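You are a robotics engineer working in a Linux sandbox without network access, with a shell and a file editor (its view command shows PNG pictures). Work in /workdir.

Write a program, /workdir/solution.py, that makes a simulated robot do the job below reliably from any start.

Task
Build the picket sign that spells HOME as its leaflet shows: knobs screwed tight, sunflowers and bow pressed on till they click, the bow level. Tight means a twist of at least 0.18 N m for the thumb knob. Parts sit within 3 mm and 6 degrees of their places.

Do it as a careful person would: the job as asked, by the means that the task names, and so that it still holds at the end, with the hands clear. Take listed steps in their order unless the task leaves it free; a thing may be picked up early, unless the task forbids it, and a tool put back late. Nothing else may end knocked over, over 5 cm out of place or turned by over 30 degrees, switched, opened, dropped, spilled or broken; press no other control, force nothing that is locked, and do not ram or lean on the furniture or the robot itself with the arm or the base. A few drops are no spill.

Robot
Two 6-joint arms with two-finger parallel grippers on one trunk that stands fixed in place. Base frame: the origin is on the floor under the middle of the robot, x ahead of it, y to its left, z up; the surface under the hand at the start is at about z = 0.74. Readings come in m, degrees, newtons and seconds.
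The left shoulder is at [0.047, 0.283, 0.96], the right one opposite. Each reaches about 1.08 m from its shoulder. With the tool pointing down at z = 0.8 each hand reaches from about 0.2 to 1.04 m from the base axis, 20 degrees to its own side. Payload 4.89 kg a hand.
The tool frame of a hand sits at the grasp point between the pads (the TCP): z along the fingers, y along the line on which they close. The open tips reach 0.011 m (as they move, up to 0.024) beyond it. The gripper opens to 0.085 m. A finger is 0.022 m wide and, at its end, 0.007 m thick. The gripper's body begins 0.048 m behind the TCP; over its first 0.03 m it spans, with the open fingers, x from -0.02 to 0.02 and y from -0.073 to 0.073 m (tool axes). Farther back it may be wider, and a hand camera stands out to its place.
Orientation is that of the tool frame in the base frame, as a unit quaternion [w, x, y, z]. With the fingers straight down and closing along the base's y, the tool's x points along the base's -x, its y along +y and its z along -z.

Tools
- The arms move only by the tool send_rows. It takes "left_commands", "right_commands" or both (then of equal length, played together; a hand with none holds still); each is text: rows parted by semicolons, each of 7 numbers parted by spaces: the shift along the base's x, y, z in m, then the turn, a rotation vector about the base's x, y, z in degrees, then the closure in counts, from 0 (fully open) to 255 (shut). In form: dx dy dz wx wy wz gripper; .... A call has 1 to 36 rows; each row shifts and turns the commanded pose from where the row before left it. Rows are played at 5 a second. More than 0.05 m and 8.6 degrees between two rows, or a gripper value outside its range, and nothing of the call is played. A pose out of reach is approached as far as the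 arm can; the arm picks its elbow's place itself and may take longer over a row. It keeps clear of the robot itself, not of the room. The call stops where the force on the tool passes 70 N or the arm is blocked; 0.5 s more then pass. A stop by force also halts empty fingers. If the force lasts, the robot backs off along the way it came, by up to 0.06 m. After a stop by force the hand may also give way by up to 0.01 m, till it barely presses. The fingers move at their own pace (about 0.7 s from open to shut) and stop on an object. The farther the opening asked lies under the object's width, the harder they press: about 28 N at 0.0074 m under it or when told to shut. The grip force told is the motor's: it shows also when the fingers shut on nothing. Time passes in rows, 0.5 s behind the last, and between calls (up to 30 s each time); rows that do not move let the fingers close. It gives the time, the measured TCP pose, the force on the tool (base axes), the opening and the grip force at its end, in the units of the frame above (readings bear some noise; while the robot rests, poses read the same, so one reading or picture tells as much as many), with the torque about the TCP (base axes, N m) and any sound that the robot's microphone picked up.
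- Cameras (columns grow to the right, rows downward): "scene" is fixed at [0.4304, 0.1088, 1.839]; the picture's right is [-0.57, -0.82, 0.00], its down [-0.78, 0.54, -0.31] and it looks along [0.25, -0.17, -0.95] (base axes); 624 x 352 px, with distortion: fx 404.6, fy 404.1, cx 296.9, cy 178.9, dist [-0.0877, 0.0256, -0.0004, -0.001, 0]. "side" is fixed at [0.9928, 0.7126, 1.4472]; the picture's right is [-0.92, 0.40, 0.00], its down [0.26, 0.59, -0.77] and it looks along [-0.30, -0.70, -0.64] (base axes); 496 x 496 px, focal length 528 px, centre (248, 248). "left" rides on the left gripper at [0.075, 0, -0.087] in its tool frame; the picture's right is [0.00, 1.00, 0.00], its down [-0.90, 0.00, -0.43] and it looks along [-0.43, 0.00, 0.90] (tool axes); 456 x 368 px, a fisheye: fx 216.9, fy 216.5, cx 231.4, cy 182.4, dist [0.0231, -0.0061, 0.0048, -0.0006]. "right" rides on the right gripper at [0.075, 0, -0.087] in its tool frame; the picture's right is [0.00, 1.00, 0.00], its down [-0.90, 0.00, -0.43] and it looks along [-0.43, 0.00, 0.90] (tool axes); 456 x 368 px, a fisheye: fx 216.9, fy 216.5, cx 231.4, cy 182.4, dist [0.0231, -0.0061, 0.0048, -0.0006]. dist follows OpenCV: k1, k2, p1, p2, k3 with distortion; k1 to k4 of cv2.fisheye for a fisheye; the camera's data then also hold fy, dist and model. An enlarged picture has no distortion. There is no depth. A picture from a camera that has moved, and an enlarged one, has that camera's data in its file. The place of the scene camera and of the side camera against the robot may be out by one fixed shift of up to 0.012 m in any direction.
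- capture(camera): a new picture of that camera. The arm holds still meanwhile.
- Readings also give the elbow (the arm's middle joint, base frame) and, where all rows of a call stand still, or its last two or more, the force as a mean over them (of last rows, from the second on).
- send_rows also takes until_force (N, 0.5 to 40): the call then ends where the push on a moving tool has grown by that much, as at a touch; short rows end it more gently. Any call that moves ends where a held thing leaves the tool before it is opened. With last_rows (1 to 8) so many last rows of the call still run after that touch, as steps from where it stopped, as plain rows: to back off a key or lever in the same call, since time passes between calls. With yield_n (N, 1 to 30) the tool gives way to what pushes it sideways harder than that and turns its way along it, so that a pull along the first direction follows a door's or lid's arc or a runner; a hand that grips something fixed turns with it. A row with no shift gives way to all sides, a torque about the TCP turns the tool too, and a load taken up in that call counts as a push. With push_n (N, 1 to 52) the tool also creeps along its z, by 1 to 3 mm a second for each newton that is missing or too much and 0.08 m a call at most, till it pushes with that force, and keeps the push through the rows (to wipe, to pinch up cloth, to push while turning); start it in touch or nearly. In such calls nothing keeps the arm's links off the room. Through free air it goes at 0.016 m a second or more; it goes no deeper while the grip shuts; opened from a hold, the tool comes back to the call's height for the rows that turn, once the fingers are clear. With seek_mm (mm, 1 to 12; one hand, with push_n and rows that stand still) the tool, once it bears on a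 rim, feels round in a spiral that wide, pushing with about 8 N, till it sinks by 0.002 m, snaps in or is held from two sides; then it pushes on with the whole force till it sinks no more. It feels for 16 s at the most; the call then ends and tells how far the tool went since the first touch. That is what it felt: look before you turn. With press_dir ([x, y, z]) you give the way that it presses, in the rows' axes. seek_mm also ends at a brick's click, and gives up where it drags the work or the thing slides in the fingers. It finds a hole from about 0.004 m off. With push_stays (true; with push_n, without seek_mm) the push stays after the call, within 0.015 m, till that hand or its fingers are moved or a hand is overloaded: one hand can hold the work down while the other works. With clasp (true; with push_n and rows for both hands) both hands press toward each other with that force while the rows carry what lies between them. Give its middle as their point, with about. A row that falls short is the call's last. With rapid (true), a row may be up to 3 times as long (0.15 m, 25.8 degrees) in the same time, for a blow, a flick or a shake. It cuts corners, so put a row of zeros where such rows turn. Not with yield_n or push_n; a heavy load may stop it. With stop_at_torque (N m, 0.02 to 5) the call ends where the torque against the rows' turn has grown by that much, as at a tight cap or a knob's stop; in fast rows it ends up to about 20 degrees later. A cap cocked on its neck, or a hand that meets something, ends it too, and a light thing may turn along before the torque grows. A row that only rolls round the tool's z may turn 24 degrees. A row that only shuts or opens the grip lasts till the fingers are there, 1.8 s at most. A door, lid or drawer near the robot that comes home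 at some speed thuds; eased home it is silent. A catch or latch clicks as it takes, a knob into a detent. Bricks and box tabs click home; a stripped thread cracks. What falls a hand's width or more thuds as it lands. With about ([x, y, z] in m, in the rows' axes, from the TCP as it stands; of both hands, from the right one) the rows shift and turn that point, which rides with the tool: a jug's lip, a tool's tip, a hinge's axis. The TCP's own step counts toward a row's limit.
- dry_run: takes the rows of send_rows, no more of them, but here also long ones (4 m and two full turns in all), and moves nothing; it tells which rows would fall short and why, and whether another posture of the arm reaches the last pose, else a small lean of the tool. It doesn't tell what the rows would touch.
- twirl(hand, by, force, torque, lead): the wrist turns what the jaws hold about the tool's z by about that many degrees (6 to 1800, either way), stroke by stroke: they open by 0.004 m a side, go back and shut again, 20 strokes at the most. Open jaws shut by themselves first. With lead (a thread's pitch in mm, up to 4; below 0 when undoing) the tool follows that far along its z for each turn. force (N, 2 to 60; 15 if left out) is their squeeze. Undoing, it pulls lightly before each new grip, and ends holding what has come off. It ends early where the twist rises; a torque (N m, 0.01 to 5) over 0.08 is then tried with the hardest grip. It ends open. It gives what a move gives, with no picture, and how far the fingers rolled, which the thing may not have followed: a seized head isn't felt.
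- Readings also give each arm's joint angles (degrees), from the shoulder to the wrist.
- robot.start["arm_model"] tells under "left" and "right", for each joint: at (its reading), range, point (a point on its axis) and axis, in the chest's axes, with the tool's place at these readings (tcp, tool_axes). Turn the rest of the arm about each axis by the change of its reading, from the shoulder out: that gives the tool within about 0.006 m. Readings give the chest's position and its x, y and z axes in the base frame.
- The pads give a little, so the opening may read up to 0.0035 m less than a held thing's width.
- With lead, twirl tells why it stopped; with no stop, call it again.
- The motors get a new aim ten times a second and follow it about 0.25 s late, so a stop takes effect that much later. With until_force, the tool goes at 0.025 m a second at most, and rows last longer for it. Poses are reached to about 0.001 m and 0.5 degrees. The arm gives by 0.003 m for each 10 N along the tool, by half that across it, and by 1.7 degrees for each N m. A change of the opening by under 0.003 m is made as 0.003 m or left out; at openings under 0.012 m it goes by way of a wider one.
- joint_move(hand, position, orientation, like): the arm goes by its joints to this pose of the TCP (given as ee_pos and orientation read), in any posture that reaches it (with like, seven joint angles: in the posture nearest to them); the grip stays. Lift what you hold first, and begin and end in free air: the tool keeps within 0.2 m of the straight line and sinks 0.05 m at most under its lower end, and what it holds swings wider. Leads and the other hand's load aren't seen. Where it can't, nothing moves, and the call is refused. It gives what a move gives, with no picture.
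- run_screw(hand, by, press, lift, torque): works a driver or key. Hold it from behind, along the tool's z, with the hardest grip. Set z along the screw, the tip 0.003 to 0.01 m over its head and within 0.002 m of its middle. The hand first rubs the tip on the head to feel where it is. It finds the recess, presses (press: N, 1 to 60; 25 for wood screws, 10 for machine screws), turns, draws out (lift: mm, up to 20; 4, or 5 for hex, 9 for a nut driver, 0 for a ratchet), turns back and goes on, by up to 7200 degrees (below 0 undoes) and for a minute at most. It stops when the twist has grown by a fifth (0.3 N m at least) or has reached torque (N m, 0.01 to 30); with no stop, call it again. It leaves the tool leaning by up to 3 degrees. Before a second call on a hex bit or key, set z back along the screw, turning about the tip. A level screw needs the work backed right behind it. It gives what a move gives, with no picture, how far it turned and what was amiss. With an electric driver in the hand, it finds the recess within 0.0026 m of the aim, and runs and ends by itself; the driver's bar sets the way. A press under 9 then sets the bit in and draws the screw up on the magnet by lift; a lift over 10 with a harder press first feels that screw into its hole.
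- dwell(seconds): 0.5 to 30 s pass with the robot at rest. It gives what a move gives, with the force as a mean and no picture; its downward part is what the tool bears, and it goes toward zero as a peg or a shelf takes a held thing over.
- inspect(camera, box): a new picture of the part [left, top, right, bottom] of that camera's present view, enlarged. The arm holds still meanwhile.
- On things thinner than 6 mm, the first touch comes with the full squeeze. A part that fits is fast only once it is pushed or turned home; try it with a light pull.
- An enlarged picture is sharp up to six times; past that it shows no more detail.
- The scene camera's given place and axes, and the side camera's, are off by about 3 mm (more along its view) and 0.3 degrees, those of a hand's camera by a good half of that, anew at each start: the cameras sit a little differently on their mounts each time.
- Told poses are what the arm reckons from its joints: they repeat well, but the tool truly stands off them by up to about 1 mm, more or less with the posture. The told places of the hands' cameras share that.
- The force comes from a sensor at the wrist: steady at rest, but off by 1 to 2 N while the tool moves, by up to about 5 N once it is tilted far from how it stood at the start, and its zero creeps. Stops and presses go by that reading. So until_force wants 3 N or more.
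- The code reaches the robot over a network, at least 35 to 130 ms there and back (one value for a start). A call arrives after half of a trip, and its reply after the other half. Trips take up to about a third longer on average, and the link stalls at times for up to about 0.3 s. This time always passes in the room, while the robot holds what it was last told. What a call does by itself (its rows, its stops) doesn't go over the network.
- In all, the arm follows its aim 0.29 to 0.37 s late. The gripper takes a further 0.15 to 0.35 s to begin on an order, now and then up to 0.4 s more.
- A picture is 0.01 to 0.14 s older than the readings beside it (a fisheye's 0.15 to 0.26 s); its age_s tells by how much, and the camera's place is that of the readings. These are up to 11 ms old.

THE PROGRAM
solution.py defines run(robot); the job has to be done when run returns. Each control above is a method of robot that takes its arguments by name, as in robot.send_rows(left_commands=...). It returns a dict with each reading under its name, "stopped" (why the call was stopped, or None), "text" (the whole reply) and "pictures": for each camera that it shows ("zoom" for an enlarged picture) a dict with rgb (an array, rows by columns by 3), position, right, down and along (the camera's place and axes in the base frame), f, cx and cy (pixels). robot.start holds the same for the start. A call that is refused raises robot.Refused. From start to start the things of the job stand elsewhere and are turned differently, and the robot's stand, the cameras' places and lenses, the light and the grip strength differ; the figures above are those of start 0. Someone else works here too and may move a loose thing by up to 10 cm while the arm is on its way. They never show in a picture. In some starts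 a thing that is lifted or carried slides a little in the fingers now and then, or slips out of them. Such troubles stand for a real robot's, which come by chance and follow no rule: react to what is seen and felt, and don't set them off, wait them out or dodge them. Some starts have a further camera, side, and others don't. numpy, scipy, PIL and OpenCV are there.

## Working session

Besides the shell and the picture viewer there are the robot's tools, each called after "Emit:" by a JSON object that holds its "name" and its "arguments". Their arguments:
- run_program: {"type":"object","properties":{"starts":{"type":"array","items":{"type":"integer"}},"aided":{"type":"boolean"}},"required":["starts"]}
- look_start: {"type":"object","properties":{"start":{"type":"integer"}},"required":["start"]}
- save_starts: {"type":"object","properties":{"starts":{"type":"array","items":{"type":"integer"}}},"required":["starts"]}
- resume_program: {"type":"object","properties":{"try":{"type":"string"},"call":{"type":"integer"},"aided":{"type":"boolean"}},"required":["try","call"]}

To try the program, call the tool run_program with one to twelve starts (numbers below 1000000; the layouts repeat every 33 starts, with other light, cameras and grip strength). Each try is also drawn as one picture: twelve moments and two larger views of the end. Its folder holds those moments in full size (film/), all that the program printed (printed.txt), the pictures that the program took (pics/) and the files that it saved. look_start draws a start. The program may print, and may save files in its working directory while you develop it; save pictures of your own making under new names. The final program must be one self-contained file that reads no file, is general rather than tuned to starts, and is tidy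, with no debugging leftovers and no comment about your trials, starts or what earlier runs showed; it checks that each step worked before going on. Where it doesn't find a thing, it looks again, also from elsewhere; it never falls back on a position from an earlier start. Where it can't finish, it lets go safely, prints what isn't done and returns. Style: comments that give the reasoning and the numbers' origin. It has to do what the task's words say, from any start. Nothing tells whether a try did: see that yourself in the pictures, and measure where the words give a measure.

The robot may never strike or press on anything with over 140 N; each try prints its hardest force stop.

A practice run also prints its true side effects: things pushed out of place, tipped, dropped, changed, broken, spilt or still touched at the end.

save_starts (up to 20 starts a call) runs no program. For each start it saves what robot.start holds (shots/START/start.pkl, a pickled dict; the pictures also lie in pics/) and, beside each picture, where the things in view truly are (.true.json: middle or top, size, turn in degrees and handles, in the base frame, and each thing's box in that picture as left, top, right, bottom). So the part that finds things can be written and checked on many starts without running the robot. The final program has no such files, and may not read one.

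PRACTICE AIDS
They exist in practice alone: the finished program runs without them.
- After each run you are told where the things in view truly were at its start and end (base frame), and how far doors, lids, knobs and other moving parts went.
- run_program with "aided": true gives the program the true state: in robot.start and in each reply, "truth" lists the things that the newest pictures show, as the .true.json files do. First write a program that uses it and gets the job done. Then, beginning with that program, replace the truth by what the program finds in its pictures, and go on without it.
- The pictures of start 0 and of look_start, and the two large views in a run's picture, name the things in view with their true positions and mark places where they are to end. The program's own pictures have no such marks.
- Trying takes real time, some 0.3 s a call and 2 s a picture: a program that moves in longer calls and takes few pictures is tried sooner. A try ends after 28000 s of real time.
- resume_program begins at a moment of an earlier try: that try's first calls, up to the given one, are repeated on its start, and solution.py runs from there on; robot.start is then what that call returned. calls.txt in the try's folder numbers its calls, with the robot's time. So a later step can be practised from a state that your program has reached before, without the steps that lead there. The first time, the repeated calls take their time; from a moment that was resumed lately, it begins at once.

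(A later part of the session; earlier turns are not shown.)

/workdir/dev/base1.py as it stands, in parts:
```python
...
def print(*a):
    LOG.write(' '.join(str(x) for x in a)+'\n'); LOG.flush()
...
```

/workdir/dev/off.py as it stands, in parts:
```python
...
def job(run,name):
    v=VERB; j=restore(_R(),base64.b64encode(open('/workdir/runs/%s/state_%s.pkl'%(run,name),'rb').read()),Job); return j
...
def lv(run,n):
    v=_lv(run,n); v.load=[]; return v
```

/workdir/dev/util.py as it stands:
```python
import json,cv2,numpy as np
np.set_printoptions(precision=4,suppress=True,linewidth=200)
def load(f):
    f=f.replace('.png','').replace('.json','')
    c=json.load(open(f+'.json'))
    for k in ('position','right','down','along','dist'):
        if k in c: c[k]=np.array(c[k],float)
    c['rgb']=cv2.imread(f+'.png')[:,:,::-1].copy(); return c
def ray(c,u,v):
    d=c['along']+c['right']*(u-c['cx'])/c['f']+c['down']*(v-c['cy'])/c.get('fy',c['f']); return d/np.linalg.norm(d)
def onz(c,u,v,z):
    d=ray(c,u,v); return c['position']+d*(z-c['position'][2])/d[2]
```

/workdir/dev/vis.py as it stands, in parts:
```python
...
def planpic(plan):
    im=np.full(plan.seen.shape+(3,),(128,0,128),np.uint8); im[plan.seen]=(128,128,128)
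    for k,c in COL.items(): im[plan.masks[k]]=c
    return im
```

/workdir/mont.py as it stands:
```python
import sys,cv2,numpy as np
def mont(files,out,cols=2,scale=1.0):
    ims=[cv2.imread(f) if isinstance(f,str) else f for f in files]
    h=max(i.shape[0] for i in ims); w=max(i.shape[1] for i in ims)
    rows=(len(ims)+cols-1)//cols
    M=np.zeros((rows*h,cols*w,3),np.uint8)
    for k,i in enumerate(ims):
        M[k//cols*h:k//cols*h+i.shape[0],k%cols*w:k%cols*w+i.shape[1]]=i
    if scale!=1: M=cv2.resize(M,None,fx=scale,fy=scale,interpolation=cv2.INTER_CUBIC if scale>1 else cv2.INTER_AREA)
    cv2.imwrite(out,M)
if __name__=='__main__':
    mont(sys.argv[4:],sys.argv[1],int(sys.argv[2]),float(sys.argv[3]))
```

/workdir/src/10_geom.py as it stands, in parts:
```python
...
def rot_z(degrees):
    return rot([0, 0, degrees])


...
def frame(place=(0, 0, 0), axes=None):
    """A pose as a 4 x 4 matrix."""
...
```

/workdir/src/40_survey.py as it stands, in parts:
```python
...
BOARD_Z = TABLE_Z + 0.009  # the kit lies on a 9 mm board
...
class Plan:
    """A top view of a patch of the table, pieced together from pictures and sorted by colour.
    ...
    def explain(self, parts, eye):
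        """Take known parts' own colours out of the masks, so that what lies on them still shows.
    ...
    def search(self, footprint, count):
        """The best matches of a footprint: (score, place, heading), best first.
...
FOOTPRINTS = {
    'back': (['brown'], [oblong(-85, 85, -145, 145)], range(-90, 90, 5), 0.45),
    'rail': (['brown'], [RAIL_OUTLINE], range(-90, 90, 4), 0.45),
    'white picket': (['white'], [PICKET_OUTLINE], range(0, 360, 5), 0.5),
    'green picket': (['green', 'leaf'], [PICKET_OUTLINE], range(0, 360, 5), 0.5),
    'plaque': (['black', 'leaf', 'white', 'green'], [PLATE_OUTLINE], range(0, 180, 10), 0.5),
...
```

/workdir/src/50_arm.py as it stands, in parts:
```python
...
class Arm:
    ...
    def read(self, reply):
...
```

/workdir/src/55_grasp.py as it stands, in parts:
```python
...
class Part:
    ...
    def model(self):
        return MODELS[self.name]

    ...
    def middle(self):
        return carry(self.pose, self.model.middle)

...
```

```bash
cd /workdir && cat src/80_job.py
```

```text
# ---------------------------------------------------------------- the job

PLAQUES = ('H', 'wreath', 'M', 'E')  # from the left; the wreath stands for the O
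CLICKING = ('sunflower', 'bow')
TWIST = 0.25  # N m for a knob: the 0.18 asked for, with room for the sensor's error


def leaflet_steps():
    """The leaflet's order: each part's name and its place (mm) on the back."""
    outer, inner = COLUMNS[::3], COLUMNS[1:3]
    return (
        [(colour + ' picket', (0, y, 0)) for colour, y in zip(['white', 'green'] * 2, COLUMNS)]
        + [('rail', (x, 0, PLANK)) for x in ROWS[::-1]]
        + [('knob', (x, y, 2 * PLANK)) for y in outer for x in ROWS[::-1]]
        + [('sunflower', (x, y, 2 * PLANK)) for y in inner for x in ROWS[::-1]]
        + [(name, (0, y, PLANK)) for name, y in zip(PLAQUES, COLUMNS)]
        + [('bow', (POST_X, COLUMNS[1], PLANK + POST_SHOULDER))])


def has_clicked(arm):
    return 'snap' in arm.heard or 'click' in arm.heard


class Job(Handling):
    """The leaflet's steps, each checked by touch and by sight."""

    def place_of(self, spot):
        return self.back.pose @ frame(np.array(spot) * MM)

    def host_of(self, part, spot):
        """The part that this one goes onto."""
        if part.kind == 'plaque':
            return next(other for other in self.mounted if other.spot == (0, spot[1], 0))
        if part.kind == 'bow':
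            return next(other for other in self.mounted if other.name == 'wreath')
        return self.back

    # ---- putting a part on

    def look_from_above(self, load, host, seat):
        """Hold the part just over its place, a little aside so that the camera sees that place."""
        arm, grip = load.arm, GRIPS[load.part.kind]
        tool = load.tool_for(host.pose @ seat)
        inward = np.sign(tool[:3, 1] @ (arm.base - tool[:3, 3]))
        aside = tool[:3, :2] @ np.multiply(load.grasp.faces.aside, [MM, inward * MM]) * [1, 1, 0]
        above = shifted(tool, aside + UP * (grip.entry + 0.045))
        self.travel(arm, self.standoff(arm, above, 0.005))
        return self.follow_sign([arm.picture(self.back.surround(0.02))])

    def look_at_host(self, load, host, seat):
        """The pose of what a part goes onto, from a close-up; None if it isn't where expected."""
        arm, part, place = load.arm, load.part, host.pose @ seat
        foot = place[:3, 3]
        if host is self.back:  # of the pegs that the part takes, the one nearest to the camera
            pegs = outline(list(itertools.product(ROWS, COLUMNS)), seat[2, 3] / MM + 3)
            foot = min((foot for foot in carry(host.pose, pegs)
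                        if clearance(foot[None], part.model.at(place)) < 0),
                       key=lambda foot: np.linalg.norm(foot - (arm.pose @ arm.mount)[:3, 3]))
        close = arm.picture(foot + UP * GRIPS[part.kind].entry + 0.014 * SIX_WAYS)
        fit = fit_pose(host.model, host.pose, [close], FINE, (1, 1, 0.05, 0.01, 0.01, 0.01),
                       self.others(host))
        note('    host', close.number, (fit.pose - host.pose)[:3, 3] * 1000, 'share %.2f' % fit.share, fit.count, 'UNSEEN' * (fit.share < 0.38))  #DEV
        return fit.pose if fit.share > 0.38 else None

    def sight(self, load, host, seat):
        """Measure both the part and what it goes onto; as one camera sees both from one pose, its
        own errors cancel.

        seat is the part's place in the host's frame. Returns the tool's pose for it, or None if
        the part can't be put on as it is held.
        """
        arm, part = load.arm, load.part
        for searched in (False, True):
            there = self.look_from_above(load, host, seat)
            if not self.look_at_load(load):
                return None
            pose = self.look_at_host(load, host, seat) if there or searched else None
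            if pose is None and not searched:
                self.find_sign(arm)
            else:
                break
        tool = load.tool_for((host.pose if pose is None else pose) @ seat)
        # A knob is turned about the tool's axis, so it has to lie on that axis.
        askew = part.kind == 'knob' and (lean_of(tool) > 3 or np.hypot(*load.hold[:2, 3]) > 2 * MM)
        crowded = self.crowding(tool, load.width, self.others(part), overlap=3 * MM) == np.inf
        if askew or crowded or not arm.reaches(tool, planning=False):
            note('    BAD HOLD', show(load.hold), arm.reaches(tool), self.crowding(tool, load.width, self.others(part)))  #DEV
            return None
        return tool

    def insert(self, load, tool):
        """Lower the part onto its pegs, feeling for them if it lands on top; tells if it is on."""
        arm, grip = load.arm, GRIPS[load.part.kind]

        def height():
            return arm.pose[2, 3] - tool[2, 3]

        tool = shifted(tool, np.array(MISS.pop(len(self.mounted), (0, 0, 0))) * MM)  #DEV
        if arm.move(shifted(tool, UP * (grip.entry + 0.012)), rest=0, until_force=8):
            note('    IN THE WAY', height())  #DEV
            return False
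        arm.settle(shifted(tool, UP * (grip.entry + 0.004)))
        quick = max(0, round((grip.entry / MM - 7) / 3))
        self.touch_down(arm, -UP, [1] * 9 + [3] * quick + [1] * 10)
        note('    down: height %.1f' % (height() * 1000), 'off', (arm.pose - tool)[:2, 3] * 1000, 'force', arm.force, bool(arm.reply['stopped']), arm.heard)  #DEV
        halfway = (grip.entry + grip.rest) / 2
        home = min(halfway, grip.rest + 2 * MM)
        if home < height() < grip.entry + MM:  # on a chamfer, or it rubs: a firmer push will do
            self.touch_down(arm, -UP, [1] * round((height() - grip.rest) / MM + 6), 9)
            note('    PUSHED: height %.1f' % (height() * 1000), 'off', (arm.pose - tool)[:2, 3] * 1000, arm.heard)  #DEV
        if height() > halfway:  # only then: on a part that is on, the spiral would drag the sign
            arm.wait(2, push_n=10, seek_mm=3, press_dir=[0, 0, -1])
            note('    SEEK: height %.1f' % (height() * 1000), 'off', (arm.pose - tool)[:2, 3] * 1000, 'force', arm.force, bool(arm.reply['stopped']), arm.heard)  #DEV
        strayed = np.linalg.norm((arm.pose - tool)[:2, 3]) > 6 * MM  # it has slid off sideways
        return has_clicked(arm) or height() < home and not strayed

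    def put_on(self, load, host, seat):
        """Tells whether the part could be brought onto its pegs."""
        load.arm.heard = ''
        for _ in range(3):
            tool = self.sight(load, host, seat)
            if tool is None:
                break
            if self.insert(load, tool):
                return True
            self.unload(load.arm)
            if self.touch_down(load.arm, UP, [2] * 14, 8):  # it is on after all, and holds
                return True
        return False

    # ---- fastening

    def screw(self, arm):
        """Run a knob down its six turns of 1 mm; tells whether it ended tight."""
        start = arm.pose[2, 3]
        for _ in range(5):
            stopped = arm.read(self.robot.twirl(hand=arm.side, by=1800, force=15, torque=TWIST,
                                                lead=1.0))['stopped']
            note('    twirl: sunk %.1f' % ((start - arm.pose[2, 3]) * 1000), 'force', arm.force, extras(arm.reply))  #DEV
            if stopped or start - arm.pose[2, 3] > 0.008:  # deeper, the tips would meet the rail
                break
        arm.jaws(0.04)
        arm.slide(0.03 * UP, 0.01)
        return 'torque asked for' in (stopped or '')

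    @staticmethod
    def press(arm, most):
        """Push down by about 3 N a step till it clicks: a sunflower takes 10 N, the bow 20 N.
        Sinking by 3 mm with no click means that the fingers slide."""
        start = arm.pose[2, 3]
        for _ in range(20):
            if has_clicked(arm) or arm.force[2] > most or start - arm.pose[2, 3] > 3 * MM:
                break
            arm.slide(-UP * 1.5 * MM, rest=2)
        note('    press: sunk %.1f' % ((start - arm.pose[2, 3]) * 1000), 'force', arm.force, arm.heard or 'NO CLICK')  #DEV
        return has_clicked(arm)

    def fasten(self, load):
        """Finish what the part needs and leave it; tells whether it is fast."""
        if load.part.kind == 'knob':
            load.arm.load = None
            return self.screw(load.arm)
        fast = load.part.kind not in CLICKING or self.press(load.arm, 30)
        self.let_go(load)
        return fast

    def fasten_again(self, load):
        """A second go at a part that stands on its peg: grip a knob anew, or press on the top of
        the others with shut fingers, which don't slide."""
        arm, part = load.arm, load.part
        tool = load.tool_for(part.pose)
        note('    AGAIN')  #DEV
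        if part.kind == 'knob':
            self.hover(arm, tool, load.width + 0.012)
            return self.straddle(arm, tool, load.grasp) and self.screw(arm)
        top = np.r_[part.pose[:2, 3], part.corners[:, 2].max() + tip_reach(0)]
        tool = frame(top, rot_z(lean_and_spin(tool[:3, :3])[1]) @ DOWN)
        self.hover(arm, tool, 0)
        arm.settle(shifted(tool, UP * 0.008))
        self.touch_down(arm, -UP, [1] * 14)
        fast = self.press(arm, 36)
        arm.slide(0.04 * UP, 0.01)
        return fast

    def level_bow(self, load, place):
        """Turn the bow on its post till it is level."""
        arm = load.arm
        note('    LEVEL BOW')  #DEV
        tool = load.tool_for(load.part.pose)
        self.hover(arm, tool, load.width + 0.008)
        if self.straddle(arm, tool, load.grasp):
            arm.jaws(SQUEEZE)
            arm.move(load.tool_for(frame(load.part.pose[:3, 3], place[:3, :3])), until_force=10)
        self.let_go(load)

    # ---- checking

    def check(self, arm, part, host, seat):
        """Look at a part that has been put on from two sides, and set its pose to what is seen.
        Returns how far it stands over its place, or None if it isn't there."""
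        part.pose = host.pose @ seat
        arm.aim_jaws(FULL_OPENING)
        axes, views = rot_z(lean_and_spin(arm.pose[:3, :3])[1]) @ DOWN, []
        for side in (1, -1):
            offset = 0.04 * side * axes[:, 1] + 0.1 * UP
            self.go(arm, self.standoff(arm, frame(part.middle + offset, axes)))
            if not views:
                self.follow_sign([arm.picture(self.back.surround(0.02))])
                part.pose = host.pose @ seat
            views.append(arm.picture(part.surround(0.01)))
        place, others = part.pose, self.others(part)
        # The others' height has been felt; a knob's hasn't, as the fingers regrip it all the time.
        heights = (0, 0.003, 0.006) if part.kind == 'knob' else (0,)
        fits = [fit_pose(part.model, shifted(place, UP * height), views, CLOSE,
                         (2, 2, 0.05, 0.01, 0.01, 4), others) for height in heights]
        note('    check', views[0].number, (fits[0].pose - place)[:2, 3] * 1000, 'turn %.2f' % wrap(heading(fits[0].pose) - heading(place)), 'shares', np.array([f.share for f in fits]))  #DEV
        fit = max(fits, key=lambda fit: fit.share + 0.1 * (fit is fits[0]))
        if fit.share < 0.3 or np.linalg.norm((fit.pose - place)[:2, 3]) > 0.004:
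            note('    NOT IN PLACE')  #DEV
            return None
        part.pose = fit.pose
        return fit.pose[2, 3] - place[2, 3]

    def mount(self, load, goal, spot):
        """Put the held part on at the goal pose; tells whether it sits there and is fast."""
        part, arm = load.part, load.arm
        host = self.host_of(part, spot)
        seat = inverse(self.place_of(host.spot)) @ goal
        if not self.put_on(load, host, seat):
            self.set_aside(load)
            return False
        part.fast = self.fasten(load)
        height = self.check(arm, part, host, seat)
        if height is not None and (not part.fast or part.kind == 'knob' and height > 2 * MM):
            part.fast = self.fasten_again(load)
            height = self.check(arm, part, host, seat)
        for _ in range(2):
            if (part.kind == 'bow' and height is not None
                    and abs(wrap(heading(part.pose) - heading(self.back.pose), 180)) > 3):
                self.level_bow(load, host.pose @ seat)
                height = self.check(arm, part, host, seat)
        return part.fast and height is not None and height < 2 * MM

    @staticmethod
    def sits(part, place):
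        """Whether a part that has been fastened is within the task's 3 mm and 6 degrees."""
        pose = nearest_alike(part.pose, part.model, place)
        turn = tilt(pose) if part.model.period == ROUND else turn_between(pose, place)
        return part.fast and np.linalg.norm((pose - place)[:3, 3]) < 3 * MM and turn < 6

    # ---- the steps

    def next_part(self, name, target):
        """The loose part to use: of those that may be the one named, the nearest to its place."""
        fitting = [part for part in self.loose if part.name == name]
        unread = [part for part in self.loose if part.name == 'plaque' and name in PLAQUES]
        side = np.sign(carry(inverse(self.back.pose), target[:3, 3])[1].round(3))
        return min(fitting or unread, default=None, key=lambda part: (
            np.linalg.norm(part.middle - target[:3, 3]) + part.put_off - self.on_sign(part)
            - 3 * side * np.clip(part.middle[1] - self.back.pose[1, 3], -0.1, 0.1)))

    def bring(self, part, views, spot):
        """One go with a located part: mount it, or lay it so that it can be mounted next time."""
        target = self.place_of(spot)
        plan = self.plan_mounting(part, target)
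        direct = True
        if plan.cost > 4:  # an awkward grasp: two easy ones may be safer
            other = self.plan_restaging(part, target)
            if other.cost + 2.5 < plan.cost or (plan.cost > 9 and other.cost < np.inf):
                plan, direct = other, False
        if plan.cost == np.inf:  # it may be easier once its neighbours are gone, or seen anew
            note('  NO PLAN')  #DEV
            part.put_off += 1
            return False
        note('  plan', 'direct' if direct else 'RESTAGE', plan.arm.side, plan.grasp.name, 'pitch', plan.grasp.pitch, 'open %.0f' % (plan.opening * 1000), 'cost %.1f' % plan.cost, 'goal', show(plan.goal))  #DEV
        try:
            load = self.take(part, plan, views)
            if load and direct:
                return self.mount(load, plan.goal, spot)
            if load:
                self.put_down(load, plan.goal)
        except Dropped:
            self.give_up_load(plan.arm)
        return False

    def do_step(self, name, spot):
        misses = 0
        for _ in range(14):  # reading the plaques alone may take four rounds
            part = self.next_part(name, self.place_of(spot))
            views = part and self.locate(part, self.arm_for(part), (0, 45, -45)[misses % 3])
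            if not views or part.name == 'plaque':
                misses += 1
                note('  MISS', misses)  #DEV
                if part is None and misses > 3:
                    raise Unfinished(f"the {name} wasn't found")
                if part is None or misses % 2 == 0:
                    self.survey()
            elif part.name == name and (self.sits(part, self.place_of(spot))
                                        or self.bring(part, views, spot)):
                part.spot, part.seat = spot, inverse(self.back.pose) @ part.pose
                self.loose.remove(part)
                self.mounted.append(part)
                return
        raise Unfinished(f"the {name} didn't go on")

    def steps_left(self):
        done = [part.spot for part in self.mounted]
        return [(name, spot) for name, spot in leaflet_steps() if spot not in done]

    def look_over(self):
        """See the finished sign once more; a top part that has left its place is loose again."""
        for arm in self.arms:
            own = [part for part in self.mounted
                   if part.spot[1] * arm.sense > 0 and part.model not in (PICKET, RAIL)]
            points, views = np.vstack([part.surround(0.005) for part in own]), []
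            arm.aim_jaws(FULL_OPENING)
            for x in (0, 0.09):
                self.travel(arm, self.standoff(arm, frame(points.mean(0) + [x, 0, 0.11], DOWN)))
                views.append(arm.picture(points))
            self.follow_sign(views)
            for part in own:
                if not any(self.shows(view, part) for view in views):
                    note('  GONE', part.name, part.spot)  #DEV
                    self.mounted.remove(part)
                    self.loose.append(part)

    def prepare(self):
        for arm in self.arms:
            self.park(arm)
        self.survey()
        self.beds = [(part.kind, part.pose) for part in self.loose]
        for arm in self.arms[::-1]:
            self.calibrate(arm)

    def build(self):
        for _ in range(2):
            for name, spot in self.steps_left():
                checkpoint(self, '%02d' % len(self.mounted))  #DEV
                note('STEP', len(self.mounted), name, spot, 't', max(a.reply['time_s'] for a in self.arms))  #DEV
                self.do_step(name, spot)
                if len(self.mounted) == STOP: return  #DEV
            self.look_over()
            if not self.steps_left():
                return

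    def withdraw(self):
        """Lay down what is still held and take both hands clear."""
        for arm in sorted(self.arms, key=lambda arm: arm.pose[2, 3]):
            try:
                if arm.load:
                    self.set_aside(arm.load)
            except Dropped:
                self.give_up_load(arm)
            self.park(arm)


MISS, STOP = {}, 99  #DEV
def run(robot):
    robot = Counted(robot)  #DEV
    if STATE: globals()['Job'] = functools.partial(restore, blob=STATE, cls=globals()['Job'])  #DEV
    job = Job(robot)
    if STATE: job.prepare = lambda: 0  #DEV
    try:
        job.prepare()
        job.build()
    except Exception as reason:  # whatever has gone wrong, the hands must still let go and leave
        print('Stopped:', reason)
        import traceback; note('TRACE', traceback.format_exc())  #DEV
    try:
        job.withdraw()
    except (Unfinished, robot.Refused) as reason:
        print("The hands couldn't be taken clear:", reason)
    left = [name for name, _ in job.steps_left()]
    print('Not mounted: ' + ', '.join(left) if left else 'The sign is finished.')
```

```bash
cd /workdir && cat dev/off.py; ls runs/027_start105 | head -50; tail -40 runs/027_start105/full.txt | cut -c1-220
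```

```text
# offline: whole program + helpers; job(run,'09') rebuilds the Job of a checkpoint without a robot
import glob,json,sys,time,pickle,base64
exec(''.join(open(f).read() for f in sorted(glob.glob('/workdir/src/*.py'))))
_t=open('/workdir/dev/vis.py').read().split('\n'); exec('\n'.join(_t[2:]))
def note(*a,level=1):
    if level==1 and VERB: print(*a)
VERB=True
class _R:
    n=0; Refused=KeyError
    def dry_run(s,**k): return {'text':''}
    def __init__(s): s.start=pickle.load(open('/workdir/shots/0/start.pkl','rb'))
def job(run,name):
    v=VERB; j=restore(_R(),base64.b64encode(open('/workdir/runs/%s/state_%s.pkl'%(run,name),'rb').read()),Job); return j
_lv=lv
def lv(run,n):
    v=_lv(run,n); v.load=[]; return v
calls.txt
film
film.png
full.txt
log.txt
pics
printed.txt
solution.py
state_00.pkl
state_01.pkl
state_02.pkl
state_03.pkl
state_04.pkl
state_05.pkl
state_06.pkl
state_07.pkl
state_08.pkl
state_09.pkl
state_10.pkl
state_11.pkl
state_12.pkl
state_13.pkl
state_14.pkl
state_15.pkl
v000.pkl
v001.pkl
v002.pkl
v003.pkl
v004.pkl
v005.pkl
v006.pkl
v007.pkl
v008.pkl
v009.pkl
v010.pkl
v011.pkl
v012.pkl
v013.pkl
v014.pkl
v015.pkl
v016.pkl
v017.pkl
v018.pkl
v019.pkl
v020.pkl
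v021.pkl
v022.pkl
v023.pkl
v024.pkl
v025.pkl
    refind []
    r 1901.1 [ 820.7 -224.5  915.4] f [1.1 0.5 1.1] tq [-0.13  0.12 -0.02] w 0.0846 
    view 271
    refind [(0.9, [0.0, 0.0], 60.0)]
    r 1903.4 [ 780.8 -283.3  856.6] f [1.2 0.2 1.1] tq [-0.09  0.18 -0.03] w 0.0846 
    view 272
    r 1905.8 [ 861.3 -164.2  855.7] f [1.1 0.7 1.3] tq [-0.08  0.11 -0.04] w 0.0846 
    view 273
      flat 0.77 [ 822.9 -223.4  749.4] tilt 0.0 head 62.06 free 0.76 [ 823.  -223.5  749.2] tilt 1.4 head 62.19
      letters {'H': 0.75, 'M': 0.95, 'E': 0.22}
      flat 0.74 [ 822.9 -223.4  749.8] tilt 0.1 head -117.94 free 0.73 [ 822.9 -223.4  749.8] tilt 0.6 head -117.96
      shows 272 covered 0.99 share 0.90
      shows 273 covered 1.00 share 0.95
  located M [ 822.9 -223.4  749.8] tilt 0.1 head -117.94 share 0.74 views 271 
    r 1909.5 [ 883.3 -424.8  916.1] f [1.  0.2 1.2] tq [-0.17  0.11 -0.02] w 0.0846 
    view 274
    refind [(0.83, [3.0, 0.0], 130.0)]
    r 1911.6 [ 846.1 -459.7  856.2] f [1.2 0.4 0.6] tq [-0.11  0.21 -0.03] w 0.0846 
    view 275
    r 1913.8 [ 925.3 -363.9  855.7] f [1.2 0.8 0.9] tq [-0.06  0.08 -0.03] w 0.0846 
    view 276
      flat 0.54 [ 889.5 -423.8  744.9] tilt 0.1 head 135.75 free 0.78 [ 888.3 -423.5  746.4] tilt 9.4 head 134.07
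      letters {'H': 0.41, 'M': 0.26, 'E': 0.9}
      flat 0.48 [ 889.9 -423.4  746.2] tilt 0.5 head 135.16 free 0.72 [ 887.9 -423.5  747.3] tilt 10.3 head 133.81
      shows 275 covered 1.00 share 0.84
      shows 276 covered 1.00 share 0.91
  located E [ 887.9 -423.5  747.3] tilt 10.3 head 133.81 share 0.72 views 274 
  MISS 4
TRACE Traceback (most recent call last):
  File "solution.py", line 2302, in run
    job.build()
    ~~~~~~~~~^^
  File "solution.py", line 2277, in build
    self.do_step(name, spot)
    ~~~~~~~~~~~~^^^^^^^^^^^^
  File "solution.py", line 2232, in do_step
    raise Unfinished(f"the {name} wasn't found")
<run_path>.Unfinished: the wreath wasn't found

    r 1919.0 [ 420.  -519.7 1019.6] f [0.4 0.4 1.3] tq [-0.1   0.18 -0.02] w 0.085 
```

```bash
cd /workdir && grep -n "STEP 15" runs/027_start105/full.txt; awk '/STEP 15/{f=1} f' runs/027_start105/full.txt | grep -v "^    r " | cut -c1-200 | head -120; cat dev/vis.py | head -60
```

```text
1170:STEP 15 wreath (0, 33.0, 9.0) t 1651.2
STEP 15 wreath (0, 33.0, 9.0) t 1651.2
    l 1654.7 [873.6 382.1 915.9] f [ 0.6  0.9 -0.8] tq [-0.05  0.09 -0.05] w 0.085 
    view 214
    refind [(0.78, [5.0, -1.0], 50.0)]
    l 1657.0 [837.7 440.3 855.5] f [ 0.9  1.1 -1. ] tq [-0.15  0.14 -0.04] w 0.085 
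    view 215
    l 1659.4 [916.6 320.5 856. ] f [ 0.6  0.7 -0.9] tq [-0.13  0.1  -0.04] w 0.085 
    view 216
      flat 0.55 [878.8 380.  747.2] tilt 0.1 head 52.16 free 0.78 [877.3 380.6 748. ] tilt 11.7 head 53.14
      wreath [-0.61 -0.58  0.03 -0.5 ]
      flat 0.50 [878.8 380.  747.1] tilt 0.1 head -127.85 free 0.76 [877.  380.6 748.6] tilt 13.0 head -126.63
      shows 215 covered 0.98 share 0.83
      shows 216 covered 0.98 share 0.87
  located wreath [877.  380.6 748.6] tilt 13.0 head -126.63 share 0.76 views 214 
  plan direct left (180, 50, 0, [0.3, -0.4, 1.9]) pitch 0 open 66 cost 3.0 goal [686.1  19.7 772. ] tilt 0.0 head -0.24
    l 1664.5 [894.  380.3 821.2] f [ 1.4  1.5 -1. ] tq [-0.26  0.18  0.01] w 0.0663 
    view 217
      shows 217 covered 0.97 share 0.89
    refit [877.1 380.6 748.6] tilt 13.3 head -126.62
    l 1665.8 [889.4 379.9 802.4] f [ 1.1  1.7 -0.6] tq [-0.25  0.21  0.  ] w 0.0663 
    l 1668.6 [884.2 380.  776.6] f [ 1.4  1.5 -0.4] tq [-0.24  0.22  0.  ] w 0.0663 
    l 1669.7 [882.7 380.2 776.5] f [ 1.6  1.2 -0.6] tq [-0.16  0.26 -0.02] w 0.0663 
    l 1670.8 [882.7 380.1 776.5] f [ 1.4  1.2 -0.7] tq [-0.17  0.24 -0.01] w 0.0663 
    l 1671.9 [883.8 380.8 776.7] f [ 1.5  1.1 -0.6] tq [-0.16  0.22 -0.03] w 0.0663 
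    l 1673.0 [883.8 380.7 776.7] f [ 1.2  1.1 -0.4] tq [-0.15  0.18 -0.01] w 0.0663 
    view 218
      shows 218 covered 0.96 share 0.85
    refit [877.2 380.6 748.5] tilt 13.2 head -126.60
    l 1674.3 [882.9 380.1 776.8] f [ 1.3  1.3 -0.5] tq [-0.19  0.22 -0.01] w 0.0663 
    l 1675.4 [882.9 380.2 776.7] f [ 1.3  1.2 -0.4] tq [-0.16  0.21 -0.03] w 0.0663 
    l 1676.5 [883.8 380.8 776.8] f [ 1.2  1.3 -0.7] tq [-0.2   0.2  -0.02] w 0.0663 
    l 1677.7 [883.8 380.8 776.9] f [ 1.3  1.4 -0.5] tq [-0.21  0.21  0.  ] w 0.0663 
    l 1679.8 [883.4 380.5 777.2] f [ 1.4  1.6 -0.3] tq [-0.24  0.21  0.  ] w 0.0499 
    gripped 0.0499 hold [-0.2 -0.7 29.3] tilt 179.5 head 0.09
    view 219
    in hand 219 shift [-0.01  0.13  0.08] turn [-0.31  0.07 -0.84] share 0.82 w 0.0499
    l 1681.8 [883.5 380.5 807.3] f [ 0.6  1.5 -0.7] tq [-0.23  0.12 -0.02] w 0.0499 
    l 1689.8 [644.7  20.9 853.3] f [ 0.6  0.7 -0.7] tq [-0.15  0.08 -0.04] w 0.0499 
    view 220
    sign [220] [-0.28 -0.01 -0.2 ] turn 0.08 share 0.77 477
    view 221
    in hand 221 shift [-0.08  0.05  0.02] turn [-0.13  0.11  0.01] share 0.88 w 0.0499
    view 222
    host 222 [0.21 0.01 0.  ] share 0.84 164 
    l 1693.1 [685.5  19.3 820.5] f [ 0.1  1.  -1. ] tq [-0.18  0.03 -0.04] w 0.0441 
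    DROPPED at [685.1  19.3 791.1] tilt 0.3 head -0.18 1693.1
    l 1694.6 [685.4  19.3 820.5] f [ 0.   1.2 -0.8] tq [-0.24  0.01 -0.04] w 0.0538 
    l 1700.7 [685.7  18.9 924.7] f [ 0.2  0.8 -1.1] tq [-0.09  0.01 -0.06] w 0.0846 
    view 223
    refind []
  MISS 1
    l 1703.6 [685.1  19.8 925.5] f [ 0.4  0.8 -1.3] tq [-0.16  0.06 -0.07] w 0.0846 
    view 224
    refind []
  MISS 2
    l 1706.5 [ 720.    39.7 1029.4] f [ 0.4  0.6 -0.7] tq [-0.11  0.05 -0.06] w 0.0846 
    view 225
    l 1709.1 [ 719.4  230.4 1030.2] f [ 0.6  0.7 -1. ] tq [-0.11  0.1  -0.06] w 0.0846 
    view 226
    l 1711.7 [ 720.1  419.9 1030.3] f [ 0.5  0.7 -0.7] tq [-0.05  0.1  -0.05] w 0.0846 
    view 227
    l 1715.7 [ 420.8  519.6 1019.4] f [ 0.2  1.  -1.1] tq [-0.1   0.12 -0.05] w 0.0846 
    view 228
    view 229
    view 230
  stock back []
  stock rail []
  stock white picket []
  stock green picket []
  stock plaque [(0.87, [821.0, -224.0], 60.0), (0.78, [883.0, -424.0], 130.0)]
  stock sunflower []
  stock bow [(0.62, [937.0, 218.0], 20.0)]
  stock knob []
    l 1733.1 [ 540.5   39.9 1029.6] f [ 0.9  0.1 -0.6] tq [-0.14  0.16 -0.05] w 0.0846 
    view 231
    l 1735.7 [ 540.7  229.7 1031.2] f [ 0.6  0.6 -0.9] tq [ 0.    0.1  -0.06] w 0.0846 
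    view 232
    l 1738.4 [ 541.5  420.3 1029.8] f [ 0.5  1.3 -0.9] tq [-0.13  0.1  -0.05] w 0.0846 
    view 233
    l 1740.8 [ 419.8  519.6 1020.5] f [ 0.2  1.  -1. ] tq [-0.12  0.12 -0.06] w 0.0846 
    view 234
    view 235
    view 236
  stock back []
  stock rail []
  stock white picket []
  stock green picket []
  stock plaque [(0.87, [821.0, -224.0], 60.0), (0.78, [883.0, -424.0], 130.0)]
  stock sunflower []
  stock bow [(0.62, [937.0, 218.0], 20.0)]
  stock knob []
    l 1756.5 [ 691.    40.4 1029.4] f [ 0.9  0.4 -0.7] tq [-0.16  0.1  -0.05] w 0.0846 
    view 237
    l 1759.1 [ 691.6  230.2 1029.8] f [ 0.5  1.2 -1. ] tq [-0.13  0.09 -0.04] w 0.0846 
    view 238
    l 1761.7 [ 691.   420.1 1029.5] f [ 0.6  1.  -1.1] tq [-0.09  0.11 -0.05] w 0.0846 
    view 239
    l 1764.8 [ 420.1  520.2 1019.8] f [ 0.6  1.  -1. ] tq [-0.13  0.24 -0.04] w 0.0846 
    view 240
    view 241
    view 242
  stock back []
  stock rail []
  stock white picket []
  stock green picket []
  stock plaque [(0.87, [821.0, -224.0], 60.0), (0.78, [883.0, -424.0], 130.0)]
  stock sunflower []
  stock bow [(0.62, [937.0, 218.0], 20.0)]
  stock knob []
    l 1781.7 [685.4  55.5 929.9] f [ 1.1  0.5 -0.8] tq [-0.19  0.13 -0.05] w 0.0846 
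    view 243
    refind []
    l 1786.0 [ 420.   519.3 1019.8] f [ 0.3  1.2 -1. ] tq [-0.11  0.1  -0.04] w 0.0846 
    view 244
    refind []
    view 245
    refind [(0.9, [0.0, 0.0], 60.0)]
    view 246
    view 247
      flat 0.82 [ 823.2 -223.4  749. ] tilt 0.3 head 62.42 free 0.85 [ 823.4 -223.3  749.2] tilt 2.2 head 62.56
import glob,json,sys,time
exec(''.join(open(f).read() for f in sorted(glob.glob('/workdir/src/[1-4]*.py'))))
np.set_printoptions(precision=3,suppress=True,linewidth=200)
sys.path.insert(0,'/workdir/dev'); sys.path.insert(0,'/workdir')
from util import load
from mont import mont
import pickle
def mount_of(start,side):
    c=start['pictures'][side]; m=start['arm_model'][side]
    T=frame(start[side+'_ee_pos'],Rotation.from_matrix(np.array(m['tool_axes']).T).as_matrix())
    A=Rotation.from_matrix(np.array([c['right'],c['down'],c['along']]).T).as_matrix()
    return inverse(T)@frame(c['position'],A)
def draw(view,model,pose,others=(),s=2,reach=1.0,grip=False):
    im=cv2.resize(view.rgb.astype(np.uint8)[:,:,::-1],None,fx=s,fy=s,interpolation=cv2.INTER_CUBIC).copy()
    for L in model.layers:
        p,n=contour(view,L,pose,others)
        if len(p)<4: continue
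        o,w=find_edges(view,L,p,n,reach*MM)
        for u,oo,ww in zip(view.project(p),o,w):
            cv2.circle(im,tuple(np.round(((u+.5)*s-.5)*16).astype(int).tolist()),12,(0,255,0) if ww>.3 and abs(oo)<.4*MM*reach else (0,0,255),-1,cv2.LINE_AA,4)
    if grip:
        for so,T in view.gripper:
            w=carry(T,so.corners)
            if (view.local(w)[:,2]>0.005).all(): cv2.polylines(im,[cv2.convexHull(((view.project(w)+.5)*s).astype(np.int32))],True,(255,255,0),1)
    return im
def rect(view,pose,z,hx,hy,res=0.1,grid=5):
    xs=np.arange(hx,-hx,-res); ys=np.arange(hy,-hy,-res)
    P=np.stack(np.broadcast_arrays(xs[:,None],ys[None,:],z),-1)*MM
    im=view.colours(view.project(carry(pose,P))).astype(np.uint8)[:,:,::-1].copy()
    if grid:
        for x in range(-200,201,grid):
            for y in range(-200,201,grid):
                cv2.circle(im,(int(round((hy-y)/res)),int(round((hx-x)/res))),2 if x==0 or y==0 else 1,(255,0,255),-1)
    return im
def show(T): return '%s tilt %.2f head %.2f'%((T[:3,3]*1000).round(2),tilt(T),heading(T))
def lv(run,n):
    d=pickle.load(open(glob.glob('/workdir/runs/%s/v%03d.pkl'%(run,n))[0],'rb'))
    d['shot']['rgb']=cv2.imdecode(np.frombuffer(d['jpg'],np.uint8),1)
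    v=View(d['shot'],d['tool'],d['mount'],d['opening']); v.side=d['side']; v.number=n; v.time=d['time']
    if d['tint'] is not None: v.paint=paint(v,d['tint'])
    return v
def truth(start):
    for cam in ('scene','side'):
        f='/workdir/shots/%d/pics/000_%s.true.json'%(start%33,cam)
        try: yield from json.load(open(f))['things']; return
        except FileNotFoundError: pass
COL={'table':(200,130,60),'board':(110,170,210),'white':(255,255,255),'green':(120,220,120),'leaf':(0,120,0),'brown':(30,50,110),'black':(30,30,30),'yellow':(0,220,255),'red':(0,0,255)}
def planpic(plan):
    im=np.full(plan.seen.shape+(3,),(128,0,128),np.uint8); im[plan.seen]=(128,128,128)
    for k,c in COL.items(): im[plan.masks[k]]=c
    return im
```

```bash
cd /workdir && cat > dev/t105.py <<'E'
exec(open('/workdir/dev/off.py').read())
run='027_start105'
j=job(run,'15')
part=[p for p in j.loose if p.name=='wreath'][0]
part.pose=frame([0.6851,0.0193,BOARD_Z],rot_z(0))
ims=[]
for n in (223,224):
    view=lv(run,n)
    half=0.115+part.model.radius
    plan=Plan([view],part.middle[:2]-half,part.middle[:2]+half,0.0015,room=j.room)
    a=planpic(plan)
    known=[j.back]+j.mounted+j.loose
    plan.explain([o for o in known if o is not part],view.eye)
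    b=planpic(plan)
    fp=list(FOOTPRINTS['plaque']); fp[3]=0.1
    print(plan.search(fp,3))
    raw=cv2.resize(view.rgb.astype(np.uint8)[:,:,::-1],(520,420))
    ims.append(np.hstack([raw]+[cv2.resize(x[::-1,::-1],(420,420),interpolation=cv2.INTER_NEAREST) for x in (a,b)]))
cv2.imwrite('/workdir/dev/t.png',np.vstack(ims))
E
python3 dev/t105.py; cat src/20_models.py
```

```text
# ---------------------------------------------------------------- the kit
# Sizes are in mm, measured in close-up pictures of the parts. Each part's frame has its origin in
# the middle of its underside, z out of the sign's face and x toward the sign's top (the ring).

BRIGHT, DARK = np.ones(3) / 3 ** 0.5, -np.ones(3) / 3 ** 0.5


class Layer:
    """Shapes of one colour: solids (their joint silhouette counts) or flat outlines.

    shade is the colour step from outside to inside, or None where it has to be learnt from the
    picture. reach gives the search widths (mm) at which the layer is of use: small details need a
    narrow search, and rough outlines would spoil one.
    """

    def __init__(self, shapes, shade=None, reach=(0, 99), weight=1.0, hidden_by=()):
        self.shapes, self.shade, self.reach = shapes, shade, np.array(reach) * MM
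        self.weight, self.hidden_by = weight, hidden_by


class Model:
    """A part: its body, the layers by which it is seen, and the turn after which it repeats."""

    def __init__(self, solids, layers, period=360):
        self.solids, self.layers, self.period = solids, layers, period
        self.corners = np.vstack([solid.corners for solid in solids])
        self.middle = (self.corners.min(0) + self.corners.max(0)) / 2
        self.radius = np.linalg.norm(self.corners - self.middle, axis=1).max()

    def at(self, pose):
        return [(solid, pose) for solid in self.solids]


ROUND = 0  # the period of a part that looks the same at every turn

# The back's origin lies on its face. The outer columns are threaded studs, the inner ones pegs.
ROWS = (-62.0, 62.0)
COLUMNS = (99.0, 33.0, -33.0, -99.0)
PEG_TOP = 26.0
PEGS = [turned([(2.95, 0), (2.95, PEG_TOP - 1.4), (1.9, PEG_TOP)], x, y, 16)
        for x in ROWS for y in COLUMNS]
PEG_ENDS = [ring(1.95, PEG_TOP, x, y, 16) for x in ROWS for y in COLUMNS]
PANEL = prism(oblong(-84.7, 84.7, -144.5, 144.5), -14, 0)
BACK = Model([PANEL] + PEGS, [Layer([PANEL], weight=0.5, hidden_by=PEGS), Layer(PEGS, reach=(0, 3)),
                              Layer(PEG_ENDS, reach=(0, 0.7))])
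HANGER = ring(11.5, -7, 98)

PLANK = 9.0  # thickness of pickets and rails
BOSS_TOP = 16.0
PICKET_OUTLINE = [(-94.8, -25.9), (91.9, -25.9), (117.9, 0), (91.9, 25.9), (-94.8, 25.9)]
SLAT = prism(PICKET_OUTLINE, 0, PLANK)
BOSS = prism(oblong(-7.8, 7.8, -7.8, 7.8), PLANK, BOSS_TOP - 0.6)
PICKET = Model([SLAT, BOSS], [Layer([SLAT], weight=0.5), Layer([BOSS], reach=(0, 2)),
                              Layer([ring(3.4, PLANK, x) for x in ROWS], DARK, (0, 3), 3)])

RAIL_OUTLINE = oblong(-12.9, 12.9, -134.9, 134.9)
BAR = prism(RAIL_OUTLINE, 0, PLANK)
RAIL = Model([BAR], [Layer([BAR], weight=0.5),
                     Layer([ring(3.4, PLANK, 0, y) for y in COLUMNS], DARK, (0, 3), 3)], 180)

KNOB_SOLIDS = [turned([(9, 3), (13.6, 5.1), (13.6, 15.9), (9.7, 17.9)]), turned([(9, 0), (9, 3)])]
KNOB = Model(KNOB_SOLIDS, [Layer(KNOB_SOLIDS)], ROUND)

# The petals' jagged rim only gives the sunflower's rough place; its dark heart gives the exact one.
PETALS = turned([(15.5, 13), (16.5, 17.6)])
HEART = turned([(8.45, 17), (5.9, 19.9), (2, 21)])
STALK = turned([(9.2, 0), (9.2, 12)])
SUNFLOWER = Model([turned([(9.2, 11), (18.5, 15), (17, 19)]), HEART, STALK], [
    Layer([PETALS], reach=(2, 99), weight=0.3),
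    Layer([HEART], reach=(0, 4), hidden_by=[turned([(17, 12), (17, 15)])]),
    Layer([STALK], reach=(0, 2), hidden_by=[turned([(19, 11), (19, 19)])])], ROUND)

PLATE_OUTLINE = oblong(-27.85, 27.85, -24.85, 24.85)
PLATE = prism(PLATE_OUTLINE, 0, 14)
LETTERS = {
    'H': [(21, 17), (21, 10), (3.5, 10), (3.5, -10), (21, -10), (21, -17), (-21, -17), (-21, -10),
          (-3.5, -10), (-3.5, 10), (-21, 10), (-21, 17)],
    'M': [(21, 17), (21, 10), (2.5, 0), (21, -10), (21, -17), (-21, -17), (-21, -10), (7, -10),
          (-11, 0), (7, 10), (-21, 10), (-21, 17)],
    'E': [(21, 17), (21, -14), (14, -14), (14, 10), (3.5, 10), (3.5, -9.5), (-3.5, -9.5),
          (-3.5, 10), (-14, 10), (-14, -14), (-21, -14), (-21, 17)],
}
POST_X, POST_SHOULDER, POST_TOP = 18.0, 25.7, 32.0
GARLAND = turned([(23, 14), (23, 20), (19, 24)], -1)
POST = [turned([(5.95, POST_SHOULDER - 0.8), (5.95, POST_SHOULDER)], POST_X),
        turned([(2.85, POST_SHOULDER), (2.85, 30.5), (2.1, POST_TOP)], POST_X, count=16)]
WREATH = Model([PLATE, GARLAND] + POST,
               [Layer([PLATE], hidden_by=[GARLAND] + POST), Layer(POST, reach=(0, 2), weight=2)])
BARE_PLAQUE = Model([PLATE], [Layer([PLATE])], 180)


def letter_plaque(letter):
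    face = Layer([outline(LETTERS[letter], 16.2)], BRIGHT, (0, 2))
    return Model([PLATE, prism(oblong(-21, 21, -17, 17), 14, 16)], [Layer([PLATE]), face],
                 180 if letter == 'H' else 360)


LOBE = [(2.8, 5), (7.4, 16.7), (7.3, 19.7), (5.9, 21.8), (3.6, 22.9)]
BOW_SOLIDS = [turned([(5.7, 0), (5.7, 11.7)])] + [
    prism([(flip * x, side * y) for x, y in LOBE for flip in (1, -1)], 0, 10.4) for side in (1, -1)]
BOW = Model(BOW_SOLIDS, [Layer(BOW_SOLIDS)], 180)

# The mouth of the hole under a knob, a sunflower or the bow, in a frame turned upside down.
BORE = Model([STALK], [Layer([ring(3.2, 0)], DARK)])

MODELS = {'back': BACK, 'white picket': PICKET, 'green picket': PICKET, 'rail': RAIL, 'knob': KNOB,
          'sunflower': SUNFLOWER, 'plaque': BARE_PLAQUE, 'wreath': WREATH, 'bow': BOW,
          **{letter: letter_plaque(letter) for letter in LETTERS}}Traceback (most recent call last):
  File "/workdir/dev/t105.py", line 4, in <module>
    part=[p for p in j.loose if p.name=='wreath'][0]
         ~~~~~~~~~~~~~~~~~~~~~~~~~~~~~~~~~~~~~~~~^^^
IndexError: list index out of range
```

View /workdir/dev/t.png

```text
The path /workdir/dev/t.png does not exist. Please provide a valid path.
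```

```bash
cd /workdir && sed -i "s/^part=\[p for p in j.loose if p.name=='wreath'\]\[0\]/part=min(j.loose,key=lambda p:np.linalg.norm(p.middle[:2]-[0.877,0.38]))/" dev/t105.py && python3 dev/t105.py
```

```text
[(np.float64(0.39873582124710083), array([0.7106, 0.0028, 0.763 ]), np.float64(0.0)), (np.float64(0.3698379695415497), array([ 0.6581, -0.0137,  0.763 ]), np.float64(40.0)), (np.float64(0.318075567483902), array([0.6566, 0.0523, 0.763 ]), np.float64(160.0))]
[(np.float64(0.4068882465362549), array([0.6761, 0.0073, 0.763 ]), np.float64(90.0)), (np.float64(0.3235766887664795), array([ 0.7271, -0.0122,  0.763 ]), np.float64(130.0)), (np.float64(0.30080148577690125), array([0.6266, 0.0613, 0.763 ]), np.float64(40.0))]
```

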